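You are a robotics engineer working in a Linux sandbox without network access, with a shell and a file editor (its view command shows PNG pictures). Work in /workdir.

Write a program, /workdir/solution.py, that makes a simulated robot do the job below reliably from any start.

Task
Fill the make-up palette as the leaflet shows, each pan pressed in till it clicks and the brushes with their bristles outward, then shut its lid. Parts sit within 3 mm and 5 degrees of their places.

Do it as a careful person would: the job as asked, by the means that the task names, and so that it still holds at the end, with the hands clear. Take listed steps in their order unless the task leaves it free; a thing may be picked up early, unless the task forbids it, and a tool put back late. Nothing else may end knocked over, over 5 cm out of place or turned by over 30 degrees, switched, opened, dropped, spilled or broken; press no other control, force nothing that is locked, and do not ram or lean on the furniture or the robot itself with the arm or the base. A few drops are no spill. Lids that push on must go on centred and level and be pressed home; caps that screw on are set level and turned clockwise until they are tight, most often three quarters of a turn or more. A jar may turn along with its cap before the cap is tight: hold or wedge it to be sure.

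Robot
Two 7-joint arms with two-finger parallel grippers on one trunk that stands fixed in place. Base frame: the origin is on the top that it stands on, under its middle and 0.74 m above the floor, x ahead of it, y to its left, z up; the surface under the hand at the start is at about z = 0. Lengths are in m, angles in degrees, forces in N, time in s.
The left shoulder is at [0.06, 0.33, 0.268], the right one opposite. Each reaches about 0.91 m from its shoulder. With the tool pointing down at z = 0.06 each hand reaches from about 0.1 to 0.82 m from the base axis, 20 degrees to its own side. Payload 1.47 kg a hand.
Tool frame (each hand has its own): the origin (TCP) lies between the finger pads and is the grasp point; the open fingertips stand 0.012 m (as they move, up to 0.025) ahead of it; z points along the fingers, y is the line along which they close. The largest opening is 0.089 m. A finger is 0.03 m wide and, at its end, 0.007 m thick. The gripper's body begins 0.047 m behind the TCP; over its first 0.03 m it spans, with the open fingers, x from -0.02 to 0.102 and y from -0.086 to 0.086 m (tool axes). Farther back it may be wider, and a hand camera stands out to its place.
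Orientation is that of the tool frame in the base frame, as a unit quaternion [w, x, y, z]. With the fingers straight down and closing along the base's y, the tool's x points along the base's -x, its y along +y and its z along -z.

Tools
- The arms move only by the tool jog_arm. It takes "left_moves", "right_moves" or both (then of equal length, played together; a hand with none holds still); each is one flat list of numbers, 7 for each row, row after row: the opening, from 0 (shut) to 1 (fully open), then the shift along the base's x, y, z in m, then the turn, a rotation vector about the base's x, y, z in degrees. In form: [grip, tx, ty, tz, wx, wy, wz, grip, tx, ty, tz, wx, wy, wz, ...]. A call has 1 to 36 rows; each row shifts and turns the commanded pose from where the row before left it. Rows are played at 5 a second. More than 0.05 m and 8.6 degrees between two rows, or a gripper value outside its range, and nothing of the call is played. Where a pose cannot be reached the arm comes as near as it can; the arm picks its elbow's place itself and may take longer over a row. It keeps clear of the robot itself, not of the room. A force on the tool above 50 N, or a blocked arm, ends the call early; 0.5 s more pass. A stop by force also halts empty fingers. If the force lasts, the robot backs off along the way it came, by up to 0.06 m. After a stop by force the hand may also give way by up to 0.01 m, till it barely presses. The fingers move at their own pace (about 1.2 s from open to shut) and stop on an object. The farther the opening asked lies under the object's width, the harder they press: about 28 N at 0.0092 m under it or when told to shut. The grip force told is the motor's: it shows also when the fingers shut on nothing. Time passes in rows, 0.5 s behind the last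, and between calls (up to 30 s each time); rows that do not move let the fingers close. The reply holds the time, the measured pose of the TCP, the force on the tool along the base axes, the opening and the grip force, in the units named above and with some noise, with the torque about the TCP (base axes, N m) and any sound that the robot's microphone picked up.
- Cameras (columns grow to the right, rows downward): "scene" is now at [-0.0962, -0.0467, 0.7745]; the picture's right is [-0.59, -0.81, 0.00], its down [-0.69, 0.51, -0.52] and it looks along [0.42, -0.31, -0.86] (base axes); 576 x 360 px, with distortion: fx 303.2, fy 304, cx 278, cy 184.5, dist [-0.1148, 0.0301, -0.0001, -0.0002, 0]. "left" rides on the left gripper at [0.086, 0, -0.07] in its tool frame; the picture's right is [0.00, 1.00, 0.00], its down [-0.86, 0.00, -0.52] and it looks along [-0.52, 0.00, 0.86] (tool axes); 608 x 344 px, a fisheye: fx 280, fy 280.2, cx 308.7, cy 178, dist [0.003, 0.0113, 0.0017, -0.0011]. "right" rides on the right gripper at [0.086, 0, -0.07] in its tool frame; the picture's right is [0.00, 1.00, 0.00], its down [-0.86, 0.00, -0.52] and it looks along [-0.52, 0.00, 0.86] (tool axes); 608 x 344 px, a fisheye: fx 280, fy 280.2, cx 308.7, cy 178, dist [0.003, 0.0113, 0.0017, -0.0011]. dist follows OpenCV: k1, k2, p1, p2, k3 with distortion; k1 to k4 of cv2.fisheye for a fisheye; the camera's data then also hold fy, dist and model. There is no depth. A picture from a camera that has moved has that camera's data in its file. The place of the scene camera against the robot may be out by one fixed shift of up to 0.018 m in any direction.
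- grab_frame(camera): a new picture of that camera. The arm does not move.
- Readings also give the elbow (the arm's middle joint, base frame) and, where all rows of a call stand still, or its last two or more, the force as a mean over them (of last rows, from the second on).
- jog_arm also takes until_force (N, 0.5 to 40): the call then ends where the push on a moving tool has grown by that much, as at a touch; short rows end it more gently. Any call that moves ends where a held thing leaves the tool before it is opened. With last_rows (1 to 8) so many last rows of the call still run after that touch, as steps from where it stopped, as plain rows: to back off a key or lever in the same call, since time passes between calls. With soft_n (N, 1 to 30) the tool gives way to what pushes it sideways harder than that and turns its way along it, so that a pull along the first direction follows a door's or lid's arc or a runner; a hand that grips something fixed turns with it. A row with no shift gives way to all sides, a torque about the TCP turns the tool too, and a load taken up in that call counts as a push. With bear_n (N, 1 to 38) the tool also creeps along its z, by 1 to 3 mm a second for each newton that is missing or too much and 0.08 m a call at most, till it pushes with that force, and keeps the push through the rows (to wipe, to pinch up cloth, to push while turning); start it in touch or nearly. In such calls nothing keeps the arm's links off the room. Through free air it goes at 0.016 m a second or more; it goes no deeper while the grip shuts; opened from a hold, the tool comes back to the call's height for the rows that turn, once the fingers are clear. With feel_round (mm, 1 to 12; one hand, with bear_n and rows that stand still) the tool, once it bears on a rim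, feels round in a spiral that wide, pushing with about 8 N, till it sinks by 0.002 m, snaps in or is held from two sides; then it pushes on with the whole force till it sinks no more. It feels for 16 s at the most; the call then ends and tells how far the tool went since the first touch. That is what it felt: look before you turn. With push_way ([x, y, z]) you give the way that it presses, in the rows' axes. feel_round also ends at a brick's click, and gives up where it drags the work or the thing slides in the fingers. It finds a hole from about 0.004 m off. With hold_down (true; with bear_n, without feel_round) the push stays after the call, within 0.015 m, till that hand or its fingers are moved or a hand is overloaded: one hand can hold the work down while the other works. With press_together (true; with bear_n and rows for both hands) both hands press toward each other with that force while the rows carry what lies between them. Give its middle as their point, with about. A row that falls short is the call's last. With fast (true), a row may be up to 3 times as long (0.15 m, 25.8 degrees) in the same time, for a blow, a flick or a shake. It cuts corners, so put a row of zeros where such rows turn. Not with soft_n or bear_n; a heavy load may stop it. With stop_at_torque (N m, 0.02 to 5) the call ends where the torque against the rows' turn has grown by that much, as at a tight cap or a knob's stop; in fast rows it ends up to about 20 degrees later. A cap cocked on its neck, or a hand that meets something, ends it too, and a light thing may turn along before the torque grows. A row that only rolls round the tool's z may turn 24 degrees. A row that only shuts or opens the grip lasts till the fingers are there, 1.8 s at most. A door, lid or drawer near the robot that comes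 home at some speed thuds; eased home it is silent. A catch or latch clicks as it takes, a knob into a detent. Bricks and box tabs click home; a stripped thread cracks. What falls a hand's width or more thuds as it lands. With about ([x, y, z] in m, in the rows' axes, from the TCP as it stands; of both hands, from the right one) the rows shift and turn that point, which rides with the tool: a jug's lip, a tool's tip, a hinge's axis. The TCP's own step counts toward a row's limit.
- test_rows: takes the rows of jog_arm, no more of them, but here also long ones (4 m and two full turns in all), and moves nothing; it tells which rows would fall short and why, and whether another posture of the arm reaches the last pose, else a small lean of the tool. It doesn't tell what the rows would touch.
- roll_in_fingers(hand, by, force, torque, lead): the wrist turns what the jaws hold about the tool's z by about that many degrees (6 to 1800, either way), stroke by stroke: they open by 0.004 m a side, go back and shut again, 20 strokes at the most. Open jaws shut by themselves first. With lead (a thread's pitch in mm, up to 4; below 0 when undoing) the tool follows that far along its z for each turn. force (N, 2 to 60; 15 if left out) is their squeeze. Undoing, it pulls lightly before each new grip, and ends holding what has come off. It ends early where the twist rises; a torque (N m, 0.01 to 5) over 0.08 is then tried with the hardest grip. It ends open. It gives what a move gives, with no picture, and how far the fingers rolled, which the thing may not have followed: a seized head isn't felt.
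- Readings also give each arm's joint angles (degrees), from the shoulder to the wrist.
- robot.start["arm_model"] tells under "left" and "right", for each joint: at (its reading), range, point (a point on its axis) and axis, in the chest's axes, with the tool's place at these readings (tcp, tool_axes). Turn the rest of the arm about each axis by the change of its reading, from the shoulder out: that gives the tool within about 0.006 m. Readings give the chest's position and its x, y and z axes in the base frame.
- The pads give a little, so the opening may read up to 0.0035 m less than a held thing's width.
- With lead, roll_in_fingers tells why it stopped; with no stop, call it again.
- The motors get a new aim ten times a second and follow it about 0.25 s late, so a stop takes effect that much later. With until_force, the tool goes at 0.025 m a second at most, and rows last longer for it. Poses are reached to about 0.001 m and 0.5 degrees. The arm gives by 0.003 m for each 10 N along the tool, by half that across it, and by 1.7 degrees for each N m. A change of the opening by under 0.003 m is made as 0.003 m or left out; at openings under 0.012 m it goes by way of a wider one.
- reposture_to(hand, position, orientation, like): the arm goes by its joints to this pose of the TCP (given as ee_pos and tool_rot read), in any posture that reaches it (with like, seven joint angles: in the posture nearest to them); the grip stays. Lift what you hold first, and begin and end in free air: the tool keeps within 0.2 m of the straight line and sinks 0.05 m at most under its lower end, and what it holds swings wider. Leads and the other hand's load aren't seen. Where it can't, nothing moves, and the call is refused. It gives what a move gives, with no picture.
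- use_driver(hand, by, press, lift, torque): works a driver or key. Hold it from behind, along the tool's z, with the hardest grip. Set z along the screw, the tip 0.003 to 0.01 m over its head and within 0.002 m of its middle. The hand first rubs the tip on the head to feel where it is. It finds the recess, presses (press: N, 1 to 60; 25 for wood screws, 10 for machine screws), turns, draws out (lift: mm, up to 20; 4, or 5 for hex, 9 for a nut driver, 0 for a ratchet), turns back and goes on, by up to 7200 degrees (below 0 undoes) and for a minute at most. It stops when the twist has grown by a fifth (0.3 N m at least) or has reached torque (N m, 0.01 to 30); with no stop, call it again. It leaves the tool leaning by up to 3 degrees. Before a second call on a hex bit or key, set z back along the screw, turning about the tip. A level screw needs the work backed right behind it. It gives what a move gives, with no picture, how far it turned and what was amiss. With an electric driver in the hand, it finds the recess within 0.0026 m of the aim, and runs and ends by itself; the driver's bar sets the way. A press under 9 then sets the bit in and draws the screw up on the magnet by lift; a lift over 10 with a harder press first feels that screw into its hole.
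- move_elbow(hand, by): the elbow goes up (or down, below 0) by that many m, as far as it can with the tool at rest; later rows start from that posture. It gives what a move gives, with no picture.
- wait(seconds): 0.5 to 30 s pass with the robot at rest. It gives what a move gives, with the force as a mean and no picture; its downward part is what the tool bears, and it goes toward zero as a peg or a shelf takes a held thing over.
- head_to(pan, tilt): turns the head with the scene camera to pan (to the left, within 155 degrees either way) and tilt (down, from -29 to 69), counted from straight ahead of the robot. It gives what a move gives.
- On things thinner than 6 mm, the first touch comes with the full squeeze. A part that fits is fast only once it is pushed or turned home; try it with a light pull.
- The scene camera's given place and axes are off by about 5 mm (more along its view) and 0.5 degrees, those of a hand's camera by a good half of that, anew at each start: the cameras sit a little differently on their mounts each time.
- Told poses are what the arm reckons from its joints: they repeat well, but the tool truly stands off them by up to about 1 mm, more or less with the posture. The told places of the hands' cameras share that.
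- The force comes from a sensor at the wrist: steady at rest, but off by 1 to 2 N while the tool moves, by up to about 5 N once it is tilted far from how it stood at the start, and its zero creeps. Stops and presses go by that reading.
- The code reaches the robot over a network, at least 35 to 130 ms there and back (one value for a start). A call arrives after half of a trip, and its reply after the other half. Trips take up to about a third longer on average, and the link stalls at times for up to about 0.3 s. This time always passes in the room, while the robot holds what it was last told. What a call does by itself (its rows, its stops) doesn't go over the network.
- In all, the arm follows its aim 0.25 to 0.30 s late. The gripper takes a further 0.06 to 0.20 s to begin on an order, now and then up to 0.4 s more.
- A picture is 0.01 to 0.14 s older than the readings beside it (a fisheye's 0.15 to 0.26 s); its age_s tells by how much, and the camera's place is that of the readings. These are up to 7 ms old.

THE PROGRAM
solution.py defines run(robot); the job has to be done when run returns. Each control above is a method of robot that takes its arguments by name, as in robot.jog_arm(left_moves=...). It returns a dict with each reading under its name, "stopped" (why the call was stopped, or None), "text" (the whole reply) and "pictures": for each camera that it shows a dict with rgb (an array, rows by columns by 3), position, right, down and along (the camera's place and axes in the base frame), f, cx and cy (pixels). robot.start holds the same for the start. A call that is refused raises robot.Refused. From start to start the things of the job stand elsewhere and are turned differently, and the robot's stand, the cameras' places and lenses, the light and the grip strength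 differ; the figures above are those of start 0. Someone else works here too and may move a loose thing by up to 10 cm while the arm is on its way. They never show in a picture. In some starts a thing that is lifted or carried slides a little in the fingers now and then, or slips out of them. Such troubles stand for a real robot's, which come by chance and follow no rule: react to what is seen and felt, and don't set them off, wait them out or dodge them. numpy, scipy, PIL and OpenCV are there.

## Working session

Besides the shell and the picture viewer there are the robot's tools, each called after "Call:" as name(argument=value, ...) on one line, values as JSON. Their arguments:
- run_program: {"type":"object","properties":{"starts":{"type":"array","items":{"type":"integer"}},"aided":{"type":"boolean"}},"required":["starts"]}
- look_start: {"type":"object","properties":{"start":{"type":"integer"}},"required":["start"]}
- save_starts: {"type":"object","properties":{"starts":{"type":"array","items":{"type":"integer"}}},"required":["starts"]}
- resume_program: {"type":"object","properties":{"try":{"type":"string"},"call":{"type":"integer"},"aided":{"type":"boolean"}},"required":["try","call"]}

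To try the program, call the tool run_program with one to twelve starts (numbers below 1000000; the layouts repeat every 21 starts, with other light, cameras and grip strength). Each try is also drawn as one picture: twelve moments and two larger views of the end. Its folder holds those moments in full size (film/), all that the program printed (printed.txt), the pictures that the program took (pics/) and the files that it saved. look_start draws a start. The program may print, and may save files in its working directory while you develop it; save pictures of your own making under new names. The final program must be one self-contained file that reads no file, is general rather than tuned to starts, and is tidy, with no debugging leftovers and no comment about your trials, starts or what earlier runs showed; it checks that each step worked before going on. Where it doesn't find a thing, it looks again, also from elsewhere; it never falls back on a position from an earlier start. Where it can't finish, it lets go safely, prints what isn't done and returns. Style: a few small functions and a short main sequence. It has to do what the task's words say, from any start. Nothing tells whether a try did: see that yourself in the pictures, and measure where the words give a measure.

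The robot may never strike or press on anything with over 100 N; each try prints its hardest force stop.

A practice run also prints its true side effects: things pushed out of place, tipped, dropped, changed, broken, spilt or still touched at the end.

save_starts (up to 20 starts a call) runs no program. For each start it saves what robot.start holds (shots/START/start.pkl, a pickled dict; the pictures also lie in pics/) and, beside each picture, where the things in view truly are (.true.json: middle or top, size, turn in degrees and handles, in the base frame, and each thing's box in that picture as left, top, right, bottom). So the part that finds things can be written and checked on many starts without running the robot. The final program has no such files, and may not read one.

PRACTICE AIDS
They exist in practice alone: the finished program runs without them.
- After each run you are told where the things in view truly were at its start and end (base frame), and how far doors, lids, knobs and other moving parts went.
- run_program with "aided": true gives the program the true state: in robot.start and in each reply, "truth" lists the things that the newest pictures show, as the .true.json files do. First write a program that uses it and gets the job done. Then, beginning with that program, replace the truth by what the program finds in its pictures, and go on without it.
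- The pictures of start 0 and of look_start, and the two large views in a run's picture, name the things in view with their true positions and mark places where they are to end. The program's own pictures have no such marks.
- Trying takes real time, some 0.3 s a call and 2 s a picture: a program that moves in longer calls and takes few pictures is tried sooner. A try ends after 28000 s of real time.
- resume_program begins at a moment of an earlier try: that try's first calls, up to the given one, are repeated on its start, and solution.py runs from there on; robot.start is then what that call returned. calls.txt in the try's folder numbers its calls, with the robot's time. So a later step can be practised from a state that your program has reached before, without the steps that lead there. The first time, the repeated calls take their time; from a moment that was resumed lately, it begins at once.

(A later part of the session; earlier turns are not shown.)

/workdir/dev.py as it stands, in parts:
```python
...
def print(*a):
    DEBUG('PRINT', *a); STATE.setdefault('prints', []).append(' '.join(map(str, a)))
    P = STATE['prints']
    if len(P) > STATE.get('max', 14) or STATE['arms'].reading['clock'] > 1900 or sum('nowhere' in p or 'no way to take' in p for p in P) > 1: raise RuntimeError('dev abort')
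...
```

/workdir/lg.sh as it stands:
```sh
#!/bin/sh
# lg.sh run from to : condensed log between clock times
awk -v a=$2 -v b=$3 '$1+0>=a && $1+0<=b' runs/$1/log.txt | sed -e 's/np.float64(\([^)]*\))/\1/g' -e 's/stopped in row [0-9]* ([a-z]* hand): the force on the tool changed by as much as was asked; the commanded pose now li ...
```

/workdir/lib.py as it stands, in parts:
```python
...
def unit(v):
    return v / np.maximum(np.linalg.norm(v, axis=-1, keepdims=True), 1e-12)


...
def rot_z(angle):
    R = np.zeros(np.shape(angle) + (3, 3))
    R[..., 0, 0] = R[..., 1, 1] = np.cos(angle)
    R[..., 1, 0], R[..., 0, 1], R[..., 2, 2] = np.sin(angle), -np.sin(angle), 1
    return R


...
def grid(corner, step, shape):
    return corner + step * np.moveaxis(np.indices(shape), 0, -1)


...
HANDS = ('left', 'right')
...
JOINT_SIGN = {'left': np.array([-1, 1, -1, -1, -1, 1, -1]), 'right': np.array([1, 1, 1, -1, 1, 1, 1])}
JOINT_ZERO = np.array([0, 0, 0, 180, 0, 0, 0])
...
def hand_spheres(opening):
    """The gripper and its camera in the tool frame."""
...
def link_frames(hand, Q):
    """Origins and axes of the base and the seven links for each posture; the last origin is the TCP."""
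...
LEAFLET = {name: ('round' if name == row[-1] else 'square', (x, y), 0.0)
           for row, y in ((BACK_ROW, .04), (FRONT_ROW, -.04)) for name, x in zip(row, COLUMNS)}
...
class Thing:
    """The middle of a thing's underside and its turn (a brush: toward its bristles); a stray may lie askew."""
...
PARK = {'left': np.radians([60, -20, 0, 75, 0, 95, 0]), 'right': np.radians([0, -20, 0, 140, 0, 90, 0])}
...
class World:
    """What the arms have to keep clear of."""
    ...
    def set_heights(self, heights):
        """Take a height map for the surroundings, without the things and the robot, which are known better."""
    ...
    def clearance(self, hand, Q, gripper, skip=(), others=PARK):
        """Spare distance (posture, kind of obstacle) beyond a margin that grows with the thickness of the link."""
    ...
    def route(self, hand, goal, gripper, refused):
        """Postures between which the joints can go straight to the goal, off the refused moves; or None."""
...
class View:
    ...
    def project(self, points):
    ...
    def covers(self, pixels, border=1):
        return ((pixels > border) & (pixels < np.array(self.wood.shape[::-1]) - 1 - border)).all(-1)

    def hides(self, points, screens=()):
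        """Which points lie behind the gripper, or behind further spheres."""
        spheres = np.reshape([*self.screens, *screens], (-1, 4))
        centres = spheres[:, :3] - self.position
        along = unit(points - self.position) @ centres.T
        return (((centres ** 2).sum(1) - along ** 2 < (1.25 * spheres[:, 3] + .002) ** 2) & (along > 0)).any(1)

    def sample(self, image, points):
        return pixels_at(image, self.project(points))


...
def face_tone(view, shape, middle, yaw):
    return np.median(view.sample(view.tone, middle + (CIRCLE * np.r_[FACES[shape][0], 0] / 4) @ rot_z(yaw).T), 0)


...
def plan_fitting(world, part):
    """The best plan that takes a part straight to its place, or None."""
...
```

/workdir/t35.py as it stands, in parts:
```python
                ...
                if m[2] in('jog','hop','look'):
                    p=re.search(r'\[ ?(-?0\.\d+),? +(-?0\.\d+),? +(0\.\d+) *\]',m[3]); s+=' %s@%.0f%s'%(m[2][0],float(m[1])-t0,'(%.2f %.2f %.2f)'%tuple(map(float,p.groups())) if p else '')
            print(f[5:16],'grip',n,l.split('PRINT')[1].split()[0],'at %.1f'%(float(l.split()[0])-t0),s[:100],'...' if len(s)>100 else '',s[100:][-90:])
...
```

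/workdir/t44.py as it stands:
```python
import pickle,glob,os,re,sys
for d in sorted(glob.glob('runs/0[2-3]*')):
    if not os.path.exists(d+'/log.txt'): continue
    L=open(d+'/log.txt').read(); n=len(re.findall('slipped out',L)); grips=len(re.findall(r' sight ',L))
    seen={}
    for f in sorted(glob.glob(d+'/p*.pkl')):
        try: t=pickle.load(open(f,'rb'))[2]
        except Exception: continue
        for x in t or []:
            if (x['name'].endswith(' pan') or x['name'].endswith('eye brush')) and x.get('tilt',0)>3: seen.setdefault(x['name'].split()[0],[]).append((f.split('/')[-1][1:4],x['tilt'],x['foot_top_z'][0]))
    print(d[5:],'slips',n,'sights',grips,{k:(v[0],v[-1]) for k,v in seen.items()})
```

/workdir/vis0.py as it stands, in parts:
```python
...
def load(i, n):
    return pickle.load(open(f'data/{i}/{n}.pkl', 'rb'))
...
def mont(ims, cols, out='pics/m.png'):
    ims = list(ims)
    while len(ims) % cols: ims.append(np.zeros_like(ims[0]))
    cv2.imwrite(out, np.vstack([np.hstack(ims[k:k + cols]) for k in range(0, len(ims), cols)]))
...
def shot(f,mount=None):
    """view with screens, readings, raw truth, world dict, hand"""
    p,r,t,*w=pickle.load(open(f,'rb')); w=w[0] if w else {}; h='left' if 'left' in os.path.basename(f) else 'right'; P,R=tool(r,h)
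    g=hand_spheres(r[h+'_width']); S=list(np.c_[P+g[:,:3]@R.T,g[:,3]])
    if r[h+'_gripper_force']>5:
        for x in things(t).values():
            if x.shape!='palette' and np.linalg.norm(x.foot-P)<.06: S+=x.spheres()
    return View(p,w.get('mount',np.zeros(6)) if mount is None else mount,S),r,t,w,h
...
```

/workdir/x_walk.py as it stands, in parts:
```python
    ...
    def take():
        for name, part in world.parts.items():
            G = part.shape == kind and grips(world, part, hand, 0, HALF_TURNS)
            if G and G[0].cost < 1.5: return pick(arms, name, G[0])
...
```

```bash
cd /workdir && sed -i 's/for x in t or \[\]:/for x in (t if isinstance(t,list) else []):/; s#runs/0\[2-3\]\*#runs/0[2-3][0-9]*#' t44.py && sed -i "s/    L=open/    if int(d[5:8])<21: continue\n    L=open/" t44.py && sed -i "s/x.get('tilt',0)>3/x.get('tilt',0)>3 and x['foot_top_z'][0]<.04/" t44.py && python3 t44.py; python3 - <<'E'
import pickle,glob
for f in sorted(glob.glob('/workdir/runs/030_start1/p0[2-4]*')):
    t=pickle.load(open(f,'rb'))[2]
    print(f[-22:],[(x['name'],x['centre'],x.get('tilt'),x.get('foot_top_z')) for x in t if 'gilt' in x['name']])
E
```

```text
021_start0 slips 0 sights 0 {}
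021_start13 slips 0 sights 0 {}
022_start0 slips 0 sights 0 {}
022_start13 slips 0 sights 0 {}
022_start3 slips 0 sights 0 {}
023_start2 slips 0 sights 0 {}
024_start0 slips 0 sights 2 {}
025_start0 slips 0 sights 0 {}
025_start16 slips 0 sights 2 {}
025_start17 slips 0 sights 2 {}
025_start4 slips 0 sights 2 {}
025_start5 slips 0 sights 0 {}
025_start6 slips 0 sights 2 {}
026_start0 slips 0 sights 0 {}
026_start6 slips 0 sights 0 {}
027_start0 slips 1 sights 36 {}
027_start1 slips 2 sights 2 {}
027_start2 slips 1 sights 2 {}
027_start3 slips 2 sights 47 {'champagne': (('025', 11, 0.008), ('138', 8, 0.009)), 'cocoa': (('146', 10, 0.008), ('154', 10, 0.008))}
027_start4 slips 0 sights 64 {}
027_start5 slips 0 sights 46 {}
027_start6 slips 2 sights 48 {'champagne': (('020', 9, 0.013), ('192', 9, 0.013)), 'gilt': (('048', 17, 0.008), ('192', 11, 0.008))}
027_start7 slips 1 sights 18 {}
028_start0 slips 0 sights 2 {}
028_start4 slips 0 sights 2 {}
028_start5 slips 0 sights 2 {}
029_start1 slips 0 sights 0 {}
029_start2 slips 0 sights 0 {}
029_start3 slips 0 sights 0 {}
029_start6 slips 0 sights 0 {}
029_start7 slips 0 sights 0 {}
030_start0 slips 1 sights 42 {}
030_start1 slips 2 sights 34 {'champagne': (('024', 11, 0.008), ('024', 11, 0.008)), 'gilt': (('025', 180, 0.013), ('045', 180, 0.0))}
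030_start17 slips 0 sights 30 {}
030_start2 slips 1 sights 34 {'champagne': (('022', 180, 0.0), ('070', 180, 0.008)), 'copper': (('032', 11, 0.008), ('045', 8, 0.009))}
030_start3 slips 2 sights 48 {}
030_start7 slips 0 sights 34 {}
rt1/p020_aim_right.pkl [('gilt eye shadow pan', [0.221, 0.218, 0.006], 0, [0.0, 0.012])]
t1/p021_sight_left.pkl [('gilt eye shadow pan', [0.221, 0.218, 0.006], 0, [0.0, 0.012])]
check_palette_left.pkl [('gilt eye shadow pan', [0.221, 0.218, 0.006], 0, [0.0, 0.012])]
check_palette_left.pkl [('gilt eye shadow pan', [0.221, 0.218, 0.006], 0, [0.0, 0.012])]
1/p024_sight_right.pkl [('gilt eye shadow pan', [0.221, 0.218, 0.006], 0, [0.0, 0.012])]
rt1/p025_aim_right.pkl [('gilt eye shadow pan', [0.332, -0.027, 0.019], 180, [0.013, 0.025])]
rt1/p026_aim_right.pkl [('gilt eye shadow pan', [0.332, -0.027, 0.019], 180, [0.013, 0.025])]
rt1/p027_aim_right.pkl [('gilt eye shadow pan', [0.332, -0.027, 0.019], 180, [0.013, 0.025])]
rt1/p028_aim_right.pkl [('gilt eye shadow pan', [0.332, -0.027, 0.019], 180, [0.013, 0.025])]
rt1/p029_aim_right.pkl [('gilt eye shadow pan', [0.332, -0.027, 0.019], 180, [0.013, 0.025])]
art1/p030_aim_left.pkl [('gilt eye shadow pan', [0.332, -0.027, 0.019], 180, [0.013, 0.025])]
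art1/p031_aim_left.pkl [('gilt eye shadow pan', [0.332, -0.027, 0.019], 180, [0.013, 0.025])]
t1/p032_sight_left.pkl []
rt1/p033_aim_right.pkl []
rt1/p034_aim_right.pkl []
rt1/p035_aim_right.pkl []
rt1/p036_aim_right.pkl []
rt1/p037_aim_right.pkl []
rt1/p038_aim_right.pkl []
art1/p039_aim_left.pkl []
art1/p040_aim_left.pkl []
1/p041_sight_right.pkl [('gilt eye shadow pan', [0.18, 0.076, 0.006], 180, [0.0, 0.012])]
art1/p042_aim_left.pkl [('gilt eye shadow pan', [0.18, 0.076, 0.006], 180, [0.0, 0.012])]
art1/p043_aim_left.pkl [('gilt eye shadow pan', [0.18, 0.076, 0.006], 180, [0.0, 0.012])]
art1/p044_aim_left.pkl [('gilt eye shadow pan', [0.18, 0.076, 0.006], 180, [0.0, 0.012])]
art1/p045_aim_left.pkl [('gilt eye shadow pan', [0.18, 0.076, 0.006], 180, [0.0, 0.012])]
art1/p046_aim_left.pkl [('gilt eye shadow pan', [0.436, 0.092, 0.006], 0, [0.0, 0.012])]
t1/p047_sight_left.pkl [('gilt eye shadow pan', [0.436, 0.092, 0.006], 0, [0.0, 0.012])]
check_palette_left.pkl [('gilt eye shadow pan', [0.334, -0.047, 0.086], 0, [0.081, 0.092])]
check_palette_left.pkl [('gilt eye shadow pan', [0.339, -0.031, 0.029], 0, [0.023, 0.034])]
```

```bash
cd /workdir && for r in 030_start0 030_start1 030_start2 030_start3; do echo == $r; grep -B3 'slipped out' runs/$r/log.txt | grep -v '^--' | sed -e 's/  */ /g' | cut -c1-210; done; grep -i -m3 'left the tool' -r runs/030_start*/calls.txt runs/027*/log.txt | cut -c1-420 | head -12
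```

```text
== 030_start0
 662.4 jog right 5 None {'until_force': 6} p [0.3265, -0.6082, 0.03] off [-1.4 -2.1 -0.7] F [0.4, 0.0, 0.5] w 0.018 
 663.8 jog right 0 0 {} p [0.3265, -0.6082, 0.0299] off F [0.5, 0.1, 0.5] w 0.0101 
 665.2 jog right 4 None {} p [0.3285, -0.6055, 0.1068] off [0.6 0.6 1.1] F [0.6, 0.1, 0.2] w 0.0101 
 668.5 PRINT white brush slipped out
== 030_start1
 202.4 jog right 5 None {'until_force': 6} p [0.2205, 0.2183, 0.0303] off [-0.6 0.8 -0.2] F [0.2, 0.1, 0.3] w 0.0375 
 203.9 jog right 0 0 {} p [0.2205, 0.2183, 0.0302] off F [0.0, 0.2, 0.2] w 0.0301 
 205.4 jog right 4 None {} p [0.2215, 0.2172, 0.1053] off [ 0.4 -0.3 -0.2] F [0.1, 0.6, 0.3] w 0.0301 
 208.5 PRINT gilt slipped out
 430.7 jog left 5 None {'until_force': 6} p [0.179, 0.0764, 0.0307] off [0.1 0.5 0.2] F [-0.2, 0.5, -0.2] w 0.0381 
 432.1 jog left 0 0 {} p [0.179, 0.0764, 0.0308] off F [-0.1, 0.4, 0.0] w 0.0301 
 434.4 jog left 4 None {} p [0.1792, 0.0757, 0.105] off [ 0.3 -0.2 -0.5] F [-0.1, 0.3, -0.4] w 0.0301 
 437.0 PRINT gilt slipped out
== 030_start2
 146.1 jog right 5 None {'until_force': 6} p [0.451, -0.4153, 0.0305] off [0.5 0.6 0. ] F [0.0, 0.3, -0.3] w 0.0374 
 147.3 jog right 0 0 {} p [0.4505, -0.4154, 0.0306] off F [-0.1, 0.2, -0.1] w 0.0301 
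 148.8 jog right 4 None {} p [0.4504, -0.4155, 0.1064] off [-0.1 0.4 0.9] F [-0.3, 0.1, 0.0] w 0.0301 
 150.9 PRINT champagne slipped out
== 030_start3
 246.8 jog right 5 None {'until_force': 6} p [0.3746, 0.049, 0.0301] off [ 0. 0.2 -0.4] F [0.1, -0.2, 0.0] w 0.038 
 247.9 jog right 0 0 {} p [0.3745, 0.0492, 0.0315] off F [0.2, -0.1, 1.3] w 0.0301 
 249.3 jog right 4 None {} p [0.374, 0.0482, 0.105] off [-0.6 -0.6 -0.5] F [0.4, -0.4, -0.4] w 0.0301 
 250.7 PRINT cocoa slipped out
 740.2 sight pink brush [0.002 0.1742 0. ] err [1. 2.2 0. ] -0.1
 744.1 jog right 5 None {'until_force': 6} p [0.0017, 0.1739, 0.0307] off [-0.3 -0.3 0. ] F [-0.3, -0.5, 0.1] w 0.018 
 745.5 jog right 0 0 {} p [0.0017, 0.1739, 0.0307] off F [0.0, -0.4, 0.2] w 0.0101 
 746.8 PRINT pink brush slipped out
runs/027_start0/log.txt: 591.9   hop left [-81, 10, 12, 83, 3, 88, -159] [ 0.242 -0.097  0.27 ] dev 64 T 0.9 stopped (left hand): the held thing left the tool; the commanded pose is now the measured one w 0.0 {'stopped': 'stopped (left hand): the held thing left the tool; the commanded pose is now the measured one', 'stopped (left hand)': 'the held thing left the tool; the commanded pose is now the measured one'}
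runs/027_start0/log.txt: 591.9 PRINT stopped (left hand): the held thing left the tool; the commanded pose is now the measured one
runs/027_start1/log.txt: 191.4   hop left [-54, -14, 1, 47, -15, 54, 63] [ 0.287 -0.037  0.24 ] dev 60 T 2.4 champagne slipped out w 0.0 {'stopped': 'stopped (left hand): the held thing left the tool; the commanded pose is now the measured one', 'heard': 'thud', 'stopped (left hand)': 'the held thing left the tool; the commanded pose is now the measured one'}
runs/027_start6/log.txt: 149.2   hop right [22, -24, 4, 19, 2, 43, -64] [ 0.325 -0.202  0.113] dev 11 T 2.3 champagne slipped out w 0.0 {'stopped': 'stopped (right hand): the held thing left the tool; the commanded pose is now the measured one', 'stopped (right hand)': 'the held thing left the tool; the commanded pose is now the measured one'}
```

```bash
cd /workdir && cat > t45.py <<'E'
# crops of flipped pans beside frost/slate/champagne face up
from vis0 import *
import sys
def crop(v,x):
    c=np.array([*x['centre'][:2],x['foot_top_z'][1]]); g=c+grid(np.array([-.028,-.028,0]),.0005,(112,112,1))[:,:,0]@rot_z(np.radians(x['yaw'])).T
    if not v.covers(v.project(c[None]),20)[0] or v.hides(c[None])[0]: return None
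    im=np.uint8(v.sample(np.float32(v.picture['rgb']),g))[...,::-1].copy()
    t=face_tone(v,'square',c,np.radians(x['yaw'])); d=v.position-c
    cv2.putText(im,'%s %d/%d'%(x['name'][:2],np.linalg.norm(d)*100,np.degrees(np.arccos(unit(d)[2]))),(2,10),0,.35,(0,255,255),1)
    cv2.putText(im,'%.2f %.2f %.2f'%tuple(t),(1,108),0,.33,(0,255,255),1)
    return im
A,B=[],[]
for run in sys.argv[1:]:
  for f in sorted(glob.glob(f'runs/{run}/p0[1-4]*_[lr]*.pkl')):
    if 'scene' in f: continue
    v,r,t,w,h=shot(f)
    for x in t:
        if not x['name'].endswith(' pan') or x['foot_top_z'][0]>.02: continue
        if x['tilt']>170 and (c:=crop(v,x)) is not None: A.append(c)
        elif x['name'].split()[0] in('frost','slate','champagne') and x['tilt']<3 and np.linalg.norm(v.position-x['centre'])<.3 and (c:=crop(v,x)) is not None: B.append(c)
print(len(A),len(B)); A=A[:39]
while len(A)%13: A.append(np.zeros_like(A[0]))
mont(A+B[:39],13)
E
python3 t45.py 030_start1 030_start2
```

```text
21 26
```

View /workdir/pics/m.png

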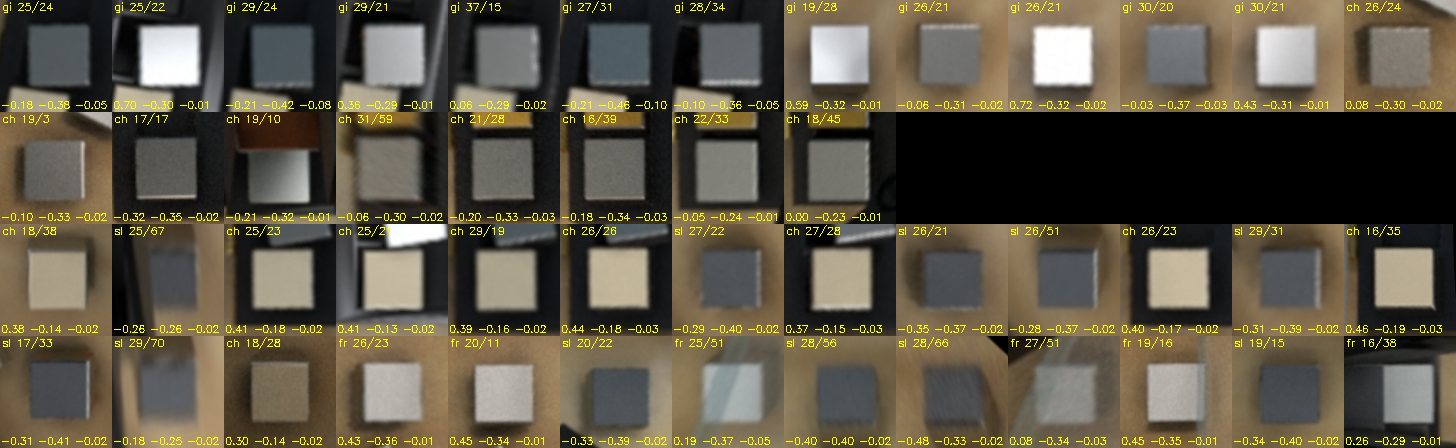

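```bash
cd /workdir && cat t41.py feas.py t42.py t40.py; ./lg.sh 030_start17 484 640 190 | grep -v 'look' | head -70
```

```text
from feas import *
def diag(w,part,leans=np.radians([0,15,-15,30,-30,-45,45,55,65,72])):
    res=[]
    for h in HANDS:
      for lean in leans:
        for turn in (HALF_TURNS if part.shape=='brush' else ANY_TURNS):
            g=hand_spheres(span(part,turn)+PLAY); P=approach(grip_pose(part,turn,lean))
            room=w.room(np.array([p+g[:,:3]@R.T for p,R in P]),g[:,3]*1.25,touched(part)).min(0)
            if room.min()<-.012: continue
            Q=postures(h,*P[-1])[::2]
            if not len(Q): continue
            T=follow(h,Q,P[::-1]); ok=within_range(T).all(0)
            if not ok.any(): continue
            s=np.minimum(w.clearance(h,T[0,ok],g,touched(part)),w.clearance(h,T[-1,ok],g,touched(part))); sc=s.copy(); sc[:,1]+=.02*(sc[:,1]>0); sc[:,3]+=.02*(sc[:,3]>0)
            k=(sc.min(1)-.001*strain(Q[ok])).argmax(); res.append((sc[k].min(),h,round(np.degrees(lean)),round(np.degrees(turn)),(s[k]*1e3).round().astype(int).tolist(),round(strain(Q[ok][k]),1),np.degrees(Q[ok][k]).round().astype(int).tolist()))
    for r in sorted(res,key=lambda r:-r[0])[:3]: print('   ',*r[1:])
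if __name__=='__main__':
  for i,name in ((1,'frost'),(10,'moss'),(14,'white brush'),(15,'plum')):
    w=world_of(i); w.far_wall=.72
    for n in list(LEAFLET)[:list(LEAFLET).index(name)]: w.fitted.append(n)
    w.move_palette(w.palette); part=w.parts[name]; print(i,name); diag(w,part)
from vis0 import *
import sys, time
def world_of(i):
    w = World(); T = truth(i); w.palette = T.pop('palette'); w.parts = T
    f = f'data/{i}/H.pkl'
    if not os.path.exists(f): pickle.dump((find_wall(views(i,'right?')), find_heights(views(i,'scene?','left?','right?','cal*'))), open(f,'wb'))
    w.wall, H = pickle.load(open(f,'rb')); w.set_heights(H); w.posture = dict(PARK)
    return w
if __name__ == '__main__':
  for i in map(int, sys.argv[1:]):
    w = world_of(i); t = time.time(); out = []
    for name in LEAFLET:
        part = w.parts[name]; goal = place_of(name, w.palette); best = None; anyp = anyq = None
        for lean in LEANS:
            for h in HANDS:
                P = grips(w, part, h, lean, TURNS[part.shape]); Q = grips(w, goal, h, lean, (0, np.pi), ['palette'])
                if P and (anyp is None or P[0].cost < anyp.cost): anyp = P[0]
                if Q and (anyq is None or Q[0].cost < anyq.cost): anyq = Q[0]
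                for p in P:
                    for q in Q:
                        if part.shape == 'brush' and p.turn != q.turn: continue
                        if best is None or p.cost + q.cost < best[0]: best = (p.cost + q.cost, h, lean)
            if best and best[0] < 2.5: break
        f = lambda g: '%s%d:%.1f' % (g.hand[0], round(np.degrees(g.lean)), g.cost) if g else 'NONE'
        if not best or best[0] > 4 or best[2]: out.append('%s %s' % (name[:5], '%s%d:%.1f' % (best[1][0], round(np.degrees(best[2])), best[0]) if best else 'relay(%s,%s)' % (f(anyp), f(anyq))))
        w.parts[name] = goal
    print(i, '%.0fs' % (time.time() - t), ' | '.join(out), flush=True)
from feas import *
for i in range(20):
    w=world_of(i); w.far_wall=.72; p0=w.palette; out=[]
    for shift in (0,.015,.03):
        w.fitted=[]; w.parts={}; w.move_palette(replace(p0,foot=p0.foot+shift*X)); row=[]
        for n in LEAFLET:
            pl=place_of(n,w.palette); best=None
            for lean in PLACING_LEANS:
                g=[x for h in HANDS for x in grips(w,pl,h,lean,SQUARE_TURNS[pl.shape][::1+(pl.shape=='round')])]
                for x in g:
                    if best is None or x.cost<best.cost: best=x
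                if best and best.cost<1.8: break
            if not best or best.cost>2: row.append(n[:4]+(':%s%d/%.1f'%(best.hand[0],np.degrees(best.lean),best.cost) if best else ':NONE'))
            w.fitted.append(n); w.move_palette(w.palette)
        out.append(' '.join(row))
        if not row: break
    print(i,p0.foot[:2].round(3),round(np.degrees(p0.yaw)),' || '.join(out),flush=True)
# offline feasibility of the whole sequence of transfers
from feas import *
def desc(p): return '%s%d/%d n%d c%.1f'%(p.hand[0].upper(),np.degrees(p.take.lean),np.degrees(p.put.turn),len(p.carry),p.take.cost)
for i in map(int,sys.argv[1:]):
    w=world_of(i); w.far_wall=.72; out=[]; t0=time.time(); worst=0
    for name in LEAFLET:
        t=time.time(); p=plan_fitting(w,w.parts[name]); s=''
        if not p:
            for a in np.radians([140,88,70]):
                ww=w.with_lid(a); takes=plan_fetching(ww,w.parts[name])
                if takes: break
            q=next(filter(None,(plan_setting_down(ww,take) for take in takes[:4])),None)
            s='[%d %s]'%(np.degrees(a),desc(q) if q else 'NONE%d'%len(takes))
            if q: w.parts[name]=q.put.part; p=plan_fitting(w,w.parts[name])
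        worst=max(worst,time.time()-t)
        if s or not p or p.take.cost>2.5 or len(p.carry)>30: out.append(name[:4]+s+(desc(p) if p else 'FAIL'))
        if p: w.posture[p.hand]=p.put.posture
        w.fitted.append(name); w.move_palette(w.palette)
    print(i,'T%d/%d'%(time.time()-t0,worst),'; '.join(out),flush=True)
 484.3 jog right 4 0.03 {} p [0.2298, -0.2981, 0.1107] off [-0.4 0.5 0.3] F [-0.1, 0.6, 0.2] w 0.0301 
 484.3 plan slate None
 484.3 plan slate None
 484.3 note aside slate left 0 1.4 [ 0.22 -0.12 0. ]
 501.9 hop right [42, -51, -38, 83, -23, 97, -116] [ 0.356 -0.515 0.537] dev 0 T 17.6 True w 0.0301 
 503.9 hop right [0, -20, 0, 140, 0, 90, -116] [ 0.311 -0.33 0.897] dev 1 T 2.0 True w 0.0301 
 503.9 PRINT the left arm found no way
 503.9 plan slate ('right', 45, 180, 4.7)
 510.4 jog right 0 0.038 {} p [0.3116, -0.33, 0.8954] off F [-0.4, 0.5, -0.1] w 0.0381 
 514.5 hop right [15, -21, 12, 79, -32, 62, 0] [ 0.518 -0.187 0.583] dev 1 T 4.1 True w 0.0381 
 517.6 hop right [28, -22, 24, 20, -62, 36, 116] [ 0.358 -0.11 0.152] dev 1 T 3.1 True w 0.0381 
 518.8 hop right [25, -8, 27, 22, -81, 37, 136] [ 0.358 -0.11 0.092] dev 0 T 1.2 True w 0.0381 
 520.0 sight slate [ 0.4045 -0.1191 0. ] err [-0.5 0.9 0. ] 2.1
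 524.0 jog right 5 None {uf: 6} p [0.3991, -0.1174, 0.0343] off [ 0.7 0.3 -0.2] F [-0.1, 1.0, 0.1] w 0.0381 
 525.2 jog right 0 0 {} p [0.399, -0.1173, 0.0343] off F [-0.4, 0.9, 0.3] w 0.0301 
 526.6 jog right 4 None {} p [0.3558, -0.1093, 0.091] off [-1.2 -1.1 -0.9] F [0.0, 0.6, 0.0] w 0.0301 
 529.6 jog right 12 None {} p [0.2008, -0.2831, 0.1007] off [0.4 0.5 0.8] F [-0.4, 0.8, 0.2] w 0.0301 
 530.7 palette [ 0.234 -0.3962 -0.0004] 267.01 err [-0. 0.8 -0.4] 0.0 share 0.85
 532.2 jog right 4 None {} p [0.1982, -0.326, 0.0576] off [0.6 0.2 0.3] F [0.0, 0.9, 0.4] w 0.0301 
 533.4 palette [ 0.234 -0.396 -0.0004] 266.98 err [-0. 1. -0.4] -0.0 share 0.68
 536.5 jog right 2 None {'step': 0.002, uf: 4} p [0.198, -0.3266, 0.0563] off [ 0.4 -0.7 20.8] F [-0.4, 0.9, 0.0] w 0.0301 
 536.5 touch slate 14.0
 536.5 PRINT slate does not meet its well
 537.9 jog right 4 None {} p [0.1988, -0.2838, 0.0997] off [-1. -0. -0.1] F [0.0, 0.0, 0.3] w 0.0301 
 540.9 jog right 12 None {} p [0.3594, -0.1095, 0.1] off [1.1 0.4 0.1] F [-0.5, 0.9, 0.4] w 0.0301 
 542.4 jog right 4 None {} p [0.3988, -0.1185, 0.0489] off [-0.3 -0.7 -0.4] F [-0.3, 0.3, 0.1] w 0.0301 
 545.1 jog right 2 None {'step': 0.002, uf: 4} p [0.3989, -0.117, 0.0346] off [-0.2 0.8 7.1] F [-0.5, 0.7, 0.7] w 0.0301 {'stopped': "FSTOP", 'stopped in row 10 (right hand)': "the force on 
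 546.6 jog right 0 0.0381 {} p [0.399, -0.1171, 0.0346] off F [-0.4, 0.7, 0.2] w 0.0381 
 548.0 jog right 4 None {} p [0.3577, -0.109, 0.0916] off [-0. -0.6 -0.2] F [-0.7, 0.7, -0.2] w 0.0381 
 549.1 sight slate [ 0.4045 -0.1179 0. ] err [-0.5 1.1 0. ] -0.4
 551.2 hop right [-3, -38, 16, 18, -40, 60, 134] [ 0.35 -0.404 0.205] dev 1 T 2.1 True w 0.0381 
 552.8 hop right [-26, -68, 1, 14, 1, 83, 132] [ 0.216 -0.403 0.212] dev 1 T 1.6 True w 0.0381 
 557.3 hop right [-22, -58, 1, 18, 1, 76, 6] [ 0.251 -0.405 0.212] dev 0 T 3.3 True w 0.0381 
 558.5 palette [ 0.234 -0.3966 -0.0005] 267.05 err [-0. 0.4 -0.5] 0.1 share 0.86
 558.5 palette [ 0.234 -0.3966 -0.0005] 267.05 err [-0. 0.4 -0.5] 0.1 share 0.86
 558.5 plan slate ('right', 45, 180, 4.7)
 562.0 hop right [8, -32, 8, 21, -39, 58, 71] [ 0.363 -0.368 0.184] dev 0 T 3.5 True w 0.0381 
 564.1 hop right [38, -6, 15, 23, -79, 40, 136] [ 0.357 -0.106 0.092] dev 2 T 2.1 True w 0.0381 
 565.3 sight slate [ 0.4043 -0.1179 0. ] err [-0.7 1.1 0. ] -0.5
 569.3 jog right 5 None {uf: 6} p [0.3993, -0.1164, 0.035] off [ 1.1 -0.1 0.5] F [-0.3, 0.5, 0.2] w 0.0381 
 570.5 jog right 0 0 {} p [0.3993, -0.1164, 0.0351] off F [-0.4, 0.3, 0.5] w 0.0301 
 571.9 jog right 4 None {} p [0.356, -0.1054, 0.092] off [-1.1 0.3 0.1] F [-0.5, 0.6, -0.1] w 0.0301 
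 574.9 jog right 12 None {} p [0.1999, -0.283, 0.0996] off [ 0.2 0.4 -0.3] F [-0.3, 1.0, 0.1] w 0.0301 
 576.0 palette [ 2.339e-01 -3.961e-01 -2.000e-04] 267.01 err [-0.1 0.9 -0.2] 0.0 share 0.83
 577.5 jog right 4 None {} p [0.1973, -0.3262, 0.0586] off [-0.2 0.2 0.5] F [-0.6, 0.0, 0.6] w 0.0301 
 578.7 palette [ 0.2339 -0.3962 -0.0004] 266.95 err [-0.1 0.8 -0.4] -0.0 share 0.73
 581.8 jog right 2 None {'step': 0.002, uf: 4} p [0.1973, -0.3268, 0.0578] off [-0.3 -0.3 21.5] F [-0.3, 0.6, 0.1] w 0.0301 
 581.8 touch slate 14.7
 581.8 PRINT slate does not meet its well
 583.1 jog right 4 None {} p [0.1994, -0.2842, 0.1001] off [-0.3 -0.1 -0.4] F [0.0, 0.6, 0.0] w 0.0301 
 586.1 jog right 12 None {} p [0.3579, -0.1051, 0.1002] off [0.6 0.7 0.3] F [-0.8, 0.1, -0.1] w 0.0301 
 587.5 jog right 4 None {} p [0.3998, -0.1173, 0.0504] off [ 0.5 -0.7 0.3] F [-0.6, 0.6, 0.2] w 0.0301 
 590.1 jog right 2 None {'step': 0.002, uf: 4} p [0.3992, -0.1162, 0.0353] off [-0.1 0.4 7. ] F [-0.6, 0.8, 0.4] w 0.0301 {'stopped': "FSTOP", 'stopped in row 10 (right hand)': "the force on
 591.6 jog right 0 0.0381 {} p [0.3992, -0.1163, 0.0353] off F [-0.7, 0.7, 0.1] w 0.0381 
 593.0 jog right 4 None {} p [0.3575, -0.1059, 0.092] off [-0.8 0.1 -0.5] F [-0.2, 0.5, -0.2] w 0.0381 
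 594.2 sight slate [ 0.4039 -0.1169 0. ] err [-2.1 1.1 0. ] -0.2
 596.1 hop right [4, -37, 10, 19, -39, 61, 134] [ 0.347 -0.393 0.199] dev 1 T 1.9 True w 0.0381 
 597.6 hop right [-26, -68, 1, 14, 1, 83, 132] [ 0.216 -0.403 0.212] dev 1 T 1.5 True w 0.0381 
 602.2 hop right [-22, -58, 1, 18, 1, 76, 6] [ 0.251 -0.405 0.212] dev 0 T 3.4 True w 0.0381 
 603.3 palette [ 0.2343 -0.3967 -0.0004] 267.08 err [ 0.3 0.3 -0.4] 0.1 share 0.82
 603.3 palette [ 0.2343 -0.3967 -0.0004] 267.08 err [ 0.3 0.3 -0.4] 0.1 share 0.82
 603.3 plan slate ('right', 45, 180, 4.6)
 606.8 hop right [8, -32, 8, 21, -39, 58, 71] [ 0.363 -0.367 0.184] dev 0 T 3.5 True w 0.0381 
 609.0 hop right [38, -6, 15, 23, -79, 40, 136] [ 0.357 -0.105 0.092] dev 2 T 2.2 True w 0.0381 
 610.1 sight slate [ 0.4044 -0.1171 0. ] err [-1.6 0.9 0. ] 1.2
 614.1 jog right 5 None {uf: 6} p [0.3978, -0.1153, 0.0342] off [-0.4 0.4 -0.3] F [-0.6, 0.5, 0.1] w 0.0381 
 615.3 jog right 0 0 {} p [0.3978, -0.1154, 0.0341] off F [-0.5, 0.4, 0.0] w 0.0301 
 616.8 jog right 4 None {} p [0.3567, -0.1065, 0.0918] off [-0.1 -0.2 -0.1] F [-0.6, 0.4, 0.0] w 0.0301 
 619.8 jog right 12 None {} p [0.1997, -0.2838, 0.1003] off [-0.3 -0.3 0.4] F [-0.5, 0.8, 0.3] w 0.0301 
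 621.0 palette [ 2.340e-01 -3.957e-01 -1.000e-04] 267.02 err [ 0. 1.3 -0.1] 0.0 share 0.80
```

```bash
cd /workdir && ./lg.sh 030_start17 0 160 150 | grep -v ' look\|palette \[' | cut -c1-130 | head -60; ./lg.sh 030_start0 0 133 150 | grep  'hop left\|PRINT' | cut -c1-130 | head -30
```

```text
 6.9 hop left [-45, 6, -6, 102, 1, 95, 129] [ 0.376 -0.049 0.416] dev 0 T 1.3 True w 0.0887 
 8.7 hop left [8, -7, -3, 88, 0, 95, 129] [0.485 0.365 0.426] dev 2 T 1.8 True w 0.0887 
 11.2 hop left [60, -20, 0, 75, 0, 95, 129] [0.24 0.641 0.422] dev 3 T 2.5 True w 0.0887 
 12.5 hop right [-84, -37, -3, 63, -2, 99, 93] [ 0.06 -0.599 0.419] dev 0 T 1.3 True w 0.0887 
 14.9 hop right [-42, -28, -2, 101, -1, 95, 93] [ 0.288 -0.561 0.67 ] dev 0 T 2.4 True w 0.0887 
 16.5 hop right [0, -20, 0, 140, 0, 90, 93] [ 0.311 -0.33 0.897] dev 1 T 1.6 True w 0.0887 
 30.1 hop right [21, -66, -29, 76, -24, 105, 54] [ 0.207 -0.556 0.531] dev 1 T 4.4 True w 0.0887 
 32.7 hop right [-18, -78, -38, 44, -30, 101, -42] [ 0.075 -0.573 0.33 ] dev 0 T 2.6 True w 0.0887 
 35.3 hop right [-10, -73, -39, 45, -29, 82, -46] [ 0.163 -0.62 0.376] dev 1 T 1.4 True w 0.0887 
 36.9 hop right [5, -29, -37, 54, -10, 65, -27] [ 0.395 -0.573 0.33 ] dev 0 T 1.6 True w 0.0887 
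 41.1 hop right [5, -40, -11, 47, 3, 98, -138] [ 0.288 -0.341 0.33 ] dev 0 T 3.0 True w 0.0887 
 45.1 hop right [3, -30, -6, 94, 1, 94, -138] [ 0.39 -0.356 0.625] dev 0 T 2.8 True w 0.0887 
 46.8 hop right [0, -20, 0, 140, 0, 90, -138] [ 0.311 -0.33 0.897] dev 1 T 1.7 True w 0.0887 
 47.9 hop left [56, -15, 2, 90, 1, 105, 128] [0.242 0.641 0.482] dev 0 T 1.1 True w 0.0887 
 50.1 hop left [34, -20, -31, 77, -27, 91, 112] [0.454 0.214 0.426] dev 0 T 2.2 True w 0.0887 
 52.3 hop left [11, -25, -65, 64, -54, 77, 96] [ 0.157 -0.146 0.312] dev 3 T 2.2 True w 0.0887 
 55.7 hop left [24, -15, -51, 69, -47, 73, 80] [ 0.402 -0.037 0.372] dev 4 T 2.2 True w 0.0887 
 57.5 hop left [13, -8, -44, 68, -35, 62, 72] [ 0.44 -0.028 0.341] dev 1 T 1.8 True w 0.0887 
 60.9 hop left [26, -21, -31, 58, -36, 68, 91] [0.481 0.169 0.336] dev 3 T 2.3 True w 0.0887 
 62.9 hop left [18, -44, -31, 66, -38, 78, 87] [0.373 0.071 0.487] dev 3 T 2.0 True w 0.0887 
 65.5 hop left [16, -74, -33, 45, -49, 120, 120] [0.118 0.075 0.33 ] dev 2 T 2.6 True w 0.0887 
 68.9 hop left [26, -64, 8, 50, -17, 113, 132] [0.188 0.336 0.423] dev 4 T 2.2 True w 0.0887 
 70.6 hop left [60, -20, 0, 75, 0, 95, 122] [0.24 0.641 0.422] dev 3 T 1.7 True w 0.0887 
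 74.0 hop right [38, -20, 0, 96, -11, 68, -48] [ 0.442 -0.073 0.671] dev 1 T 3.4 True w 0.0887 
 76.5 hop right [76, -18, 0, 53, -21, 47, 42] [0.219 0.126 0.341] dev 3 T 2.5 True w 0.0887 
 80.7 hop right [36, -19, 2, 97, -10, 68, 41] [ 0.442 -0.072 0.671] dev 1 T 3.0 True w 0.0887 
 82.5 hop right [0, -20, 0, 140, 0, 90, 41] [ 0.311 -0.33 0.897] dev 1 T 1.8 True w 0.0887 
 82.5 PRINT the left arm found no way
 82.5 PRINT the left arm found no way
 92.5 hop right [-6, -45, -5, 74, -4, 83, 3] [ 0.35 -0.416 0.585] dev 0 T 10.0 True w 0.0887 
 94.6 hop right [-13, -70, -9, 7, -9, 76, -36] [ 0.219 -0.395 0.165] dev 0 T 2.1 True w 0.0887 
 98.5 hop right [-18, -67, -5, 17, -5, 84, 50] [ 0.219 -0.403 0.226] dev 0 T 2.7 True w 0.0887 
 100.9 hop right [-23, -65, 0, 27, 0, 93, 135] [ 0.217 -0.397 0.285] dev 0 T 2.4 True w 0.0887 
 102.1 hop right [-23, -70, 0, 6, 0, 76, 135] [ 0.217 -0.397 0.165] dev 1 T 1.2 True w 0.0887 
 104.6 hop right [-25, -65, 1, 27, 1, 93, 133] [ 0.216 -0.397 0.286] dev 1 T 1.3 True w 0.0887 
 107.2 hop right [-26, -65, 0, 14, 0, 79, 42] [ 0.224 -0.41 0.203] dev 0 T 2.6 True w 0.0887 
 112.3 hop right [4, -66, -10, 34, -9, 100, -114] [ 0.212 -0.382 0.323] dev 1 T 4.0 True w 0.0887 
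 113.5 hop right [1, -75, -15, 12, -14, 87, -114] [ 0.212 -0.382 0.203] dev 1 T 1.2 True w 0.0887 
 114.7 survey wall -0.78 palette err [0.6 0.8 0. ] -0.1 parts 14 {'poppy': 'err [ 0.4 -1.3 0. ] 0.0', 'gilt': 'err [ 0.3 -0.2 0. ]
 114.7 plan champagne ('right', 15, 90, 1.9)
 120.0 jog right 0 0.038 {} p [0.2128, -0.3819, 0.2025] off F [0.2, 0.2, -0.1] w 0.0384 
 122.0 hop right [-40, -80, -68, 17, -51, 89, -100] [ 0.036 -0.526 0.107] dev 0 T 2.0 True w 0.0384 
 123.1 sight champagne [ 0.046 -0.5162 0. ] err [-0. 0.8 0. ] -0.4
 127.1 jog right 5 None {uf: 6} p [0.0472, -0.5153, 0.0337] off [ 0.1 -0.1 -0.1] F [-0.1, 0.5, 0.5] w 0.0384 
 128.3 jog right 0 0 {} p [0.0472, -0.5153, 0.0337] off F [0.1, 0.6, 0.6] w 0.0301 
 129.9 jog right 4 None {} p [0.0359, -0.526, 0.1066] off [ 0.1 -0.1 -0.1] F [-0.2, 0.6, -0.4] w 0.0301 
 134.2 jog right 19 None {} p [0.2784, -0.2976, 0.1146] off [-0.8 0.7 -0.1] F [-0.3, 0.2, -0.1] w 0.0301 
 136.9 jog right 4 None {} p [0.2628, -0.2976, 0.0567] off [-0.9 0.3 0. ] F [-0.3, 0.4, 0.0] w 0.0301 
 140.3 jog right 2 None {'step': 0.002, uf: 4} p [0.2645, -0.2978, 0.0455] off [ 0.5 0.3 10.7] F [-0.7, 0.3, 0.0] w 0.0301 {'stopp
 140.3 touch champagne 3.8
 143.5 jog right 13 None {} p [0.2658, -0.2994, 0.0426] off [ 1.8 -1.3 0.9] F [1.4, -0.7, 5.8] w 0.0301 
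 143.5 note rub 0.9 5.8
 144.9 jog right 0 0.0381 {} p [0.2656, -0.2995, 0.0426] off F [0.2, 0.1, 0.1] w 0.0381 
 145.7 jog right 1 None {} p [0.2631, -0.2971, 0.0586] off [-1. 1. -1.2] F [0.0, 0.5, 0.1] w 0.0381 
 147.1 jog right 0 0 {} p [0.2629, -0.2971, 0.0584] off F [-0.3, 0.6, -0.1] w 0.0 
 150.4 jog right 2 None {'step': 0.002, uf: 24} p [0.2568, -0.2975, 0.047] off [ 0.3 0.3 20.3] F [-0.8, 0.7, 2.3] w 0.0 {'stopped'
 150.4 press champagne -0.9 1
 151.9 jog right 4 0.03 {} p [0.2787, -0.2986, 0.1144] off [-0.5 -0.1 -0.3] F [-0.3, 0.3, 0.1] w 0.0301 
 151.9 plan gilt ('left', 0, 180, 1.2)
 154.4 hop right [34, -38, -31, 81, -20, 84, -134] [ 0.43 -0.456 0.55 ] dev 0 T 2.5 True w 0.0301 
 7.1 hop left [-31, 10, -10, 108, 2, 99, 138] [0.447 0.009 0.43 ] dev 0 T 1.3 True w 0.0888 
 9.6 hop left [15, -5, -6, 92, 1, 97, 139] [0.487 0.403 0.435] dev 2 T 2.5 True w 0.0888 
 12.0 hop left [60, -20, 0, 75, 0, 95, 139] [0.24 0.641 0.422] dev 3 T 2.4 True w 0.0888 
 47.2 hop left [42, -26, -40, 79, -21, 96, 132] [0.431 0.216 0.435] dev 5 T 2.4 True w 0.0888 
 49.6 hop left [26, -31, -82, 83, -43, 97, 126] [ 0.105 -0.143 0.33 ] dev 1 T 2.4 True w 0.0888 
 54.8 hop left [43, -21, -75, 82, -24, 74, 16] [ 0.422 -0.045 0.39 ] dev 2 T 3.9 True w 0.0888 
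 55.9 hop left [41, -23, -75, 72, -27, 65, 18] [ 0.422 -0.045 0.33 ] dev 2 T 1.1 True w 0.0888 
 61.6 hop left [24, -39, -34, 57, -37, 61, 80] [0.457 0.126 0.428] dev 3 T 4.5 True w 0.0888 
 63.5 hop left [21, -74, -15, 49, -33, 112, 122] [0.187 0.173 0.418] dev 1 T 1.9 True w 0.0888 
 64.6 hop left [19, -78, -23, 39, -37, 125, 132] [0.118 0.155 0.33 ] dev 3 T 1.1 True w 0.0888 
 68.8 hop left [20, -84, -30, 39, -28, 112, 45] [0.171 0.185 0.319] dev 1 T 3.0 True w 0.0888 
 71.6 hop left [18, -88, -37, 38, -20, 97, -45] [0.219 0.206 0.341] dev 12 T 2.8 False w 0.0888 
 72.5 hop left [18, -88, -37, 38, -20, 97, -45] [0.219 0.206 0.341] dev 13 T 0.9 False w 0.0888 
 73.3 hop left [18, -88, -37, 38, -20, 97, -45] [0.219 0.206 0.341] dev 13 T 0.8 False w 0.0888 
 73.3 PRINT the left arm found no way
 73.3 PRINT the left arm found no way
 73.3 PRINT the left arm found no way
 81.0 hop left [26, -51, -29, 55, -18, 123, -58] [0.196 0.218 0.368] dev 1 T 7.7 True w 0.0888 
 83.7 hop left [62, -39, -87, 67, -27, 90, 34] [0.369 0.085 0.21 ] dev 1 T 2.7 True w 0.0893 
 85.7 hop left [80, -46, -133, 106, -33, 74, 96] [ 0.277 -0.273 0.165] dev 0 T 2.0 True w 0.0888 
 88.3 hop left [86, -44, -133, 126, -31, 92, 92] [ 0.277 -0.273 0.285] dev 1 T 1.4 True w 0.0888 
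 90.3 hop left [80, -71, -78, 131, -82, 111, 62] [ 0.273 -0.287 0.263] dev 2 T 2.0 True w 0.0888 
 91.3 hop left [74, -76, -79, 119, -83, 106, 66] [ 0.273 -0.287 0.203] dev 2 T 1.0 True w 0.0888 
 93.8 hop left [80, -69, -81, 131, -79, 110, 62] [ 0.272 -0.287 0.262] dev 0 T 1.3 True w 0.0888 
 96.5 hop left [82, -54, -109, 122, -52, 97, -33] [ 0.316 -0.254 0.258] dev 0 T 2.7 True w 0.0888 
 99.1 hop left [85, -39, -137, 114, -25, 85, -128] [ 0.283 -0.257 0.263] dev 5 T 2.6 True w 0.0888 
 100.1 hop left [83, -40, -138, 105, -26, 75, -126] [ 0.283 -0.257 0.203] dev 4 T 1.0 True w 0.0888 
 104.9 hop left [75, -30, -74, 93, -18, 82, -122] [0.548 0.18 0.453] dev 0 T 3.6 True w 0.0888 
 106.9 hop left [70, -18, -15, 81, -5, 88, -120] [0.318 0.648 0.456] dev 1 T 2.0 True w 0.0888 
 108.7 hop left [60, -20, 0, 75, 0, 95, -124] [0.24 0.641 0.422] dev 0 T 1.8 True w 0.0888 
```

```bash
cd /workdir && cat > rw.py <<'E'
from vis0 import *
import time
def world_at(run,n):
    f=glob.glob(f'runs/{run}/p{n:03d}_*')[0]; p,r,t,w=pickle.load(open(f,'rb')); W=World()
    H,W.wall=pickle.load(open(f'runs/{run}/heights.pkl','rb')); W.wall=w['wall']; W.far_wall=.72; W.lid=w['lid']; W.fitted=w['fitted']
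    W.palette=Thing('palette','palette',*w['palette']); W.parts={n:Thing(n,LEAFLET[n][0],*v) for n,v in w['parts'].items()}
    W.set_heights(H)
    for h in HANDS: W.posture[h]=np.radians(JOINT_SIGN[h]*np.array(r[h+'_joint angles'])+JOINT_ZERO)
    return W
deg=lambda q:np.degrees(q).round().astype(int).tolist()
E
cat > t46.py <<'E'
from rw import *
print([os.path.basename(f) for f in sorted(glob.glob('runs/030_start17/p0[12]*'))][4:14])
W=world_at('030_start17',19); W.posture['right']=PARK['right']
plan=plan_fitting(W,W.parts['gilt']); print(plan.hand,deg(plan.take.posture),deg(W.posture['left']))
g=hand_spheres(.038)
print(W.clearance('left',np.array([W.posture['left'],plan.take.posture]),g,(),W.posture).round(3))
Q=np.linspace(W.posture['left'],plan.take.posture,12); print(W.clearance('left',Q,g,(),W.posture).round(3)); print(link_frames('left',Q)[0][:,7].round(2))
for k in range(3):
    t=time.time(); p=W.route('left',plan.take.posture,g,[]); print(time.time()-t,None if p is None else [deg(q) for q in p])
H=W.heights; im=cv2.resize(np.uint8(np.clip(H/.45,0,1)*255)[::-1,::-1],None,fx=6,fy=6,interpolation=0); cv2.imwrite('pics/m.png',cv2.applyColorMap(im,cv2.COLORMAP_JET))
E
python3 t46.py
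```

```text
['p014_aim_right.pkl', 'p015_aim_right.pkl', 'p016_aim_right.pkl', 'p017_sight_right.pkl', 'p018_check_palette_right.pkl', 'p019_check_palette_right.pkl', 'p020_sight_right.pkl', 'p021_check_palette_right.pkl', 'p022_check_palette_right.pkl', 'p023_sight_right.pkl']
left [-62, 8, -9, 51, 2, 43, 23] [57, -20, 3, 75, 1, 95, 121]
[[0.407 0.2   0.017 0.05  0.169]
 [0.442 0.08  0.028 0.05  0.081]]
[[ 0.407  0.2    0.017  0.05   0.169]
 [ 0.336  0.2    0.003  0.05   0.166]
 [ 0.272  0.2   -0.01   0.05   0.163]
 [ 0.217  0.2   -0.02   0.05   0.16 ]
 [ 0.176  0.2   -0.026  0.05   0.157]
 [ 0.154  0.2   -0.028  0.05   0.154]
 [ 0.153  0.2   -0.027  0.05   0.151]
 [ 0.174  0.197 -0.022  0.05   0.148]
 [ 0.216  0.167 -0.016  0.05   0.144]
 [ 0.277  0.137 -0.038  0.05   0.141]
 [ 0.353  0.108  0.014  0.05   0.137]
 [ 0.442  0.08   0.028  0.05   0.081]]
[[ 0.24  0.64  0.42]
 [ 0.31  0.61  0.4 ]
 [ 0.38  0.57  0.37]
 [ 0.44  0.5   0.34]
 [ 0.48  0.42  0.31]
 [ 0.5   0.34  0.28]
 [ 0.5   0.24  0.25]
 [ 0.48  0.15  0.22]
 [ 0.44  0.07  0.19]
 [ 0.38 -0.01  0.16]
 [ 0.3  -0.07  0.13]
 [ 0.21 -0.1   0.11]]
3.617521286010742 None
3.5090787410736084 None
4.1581878662109375 None
```

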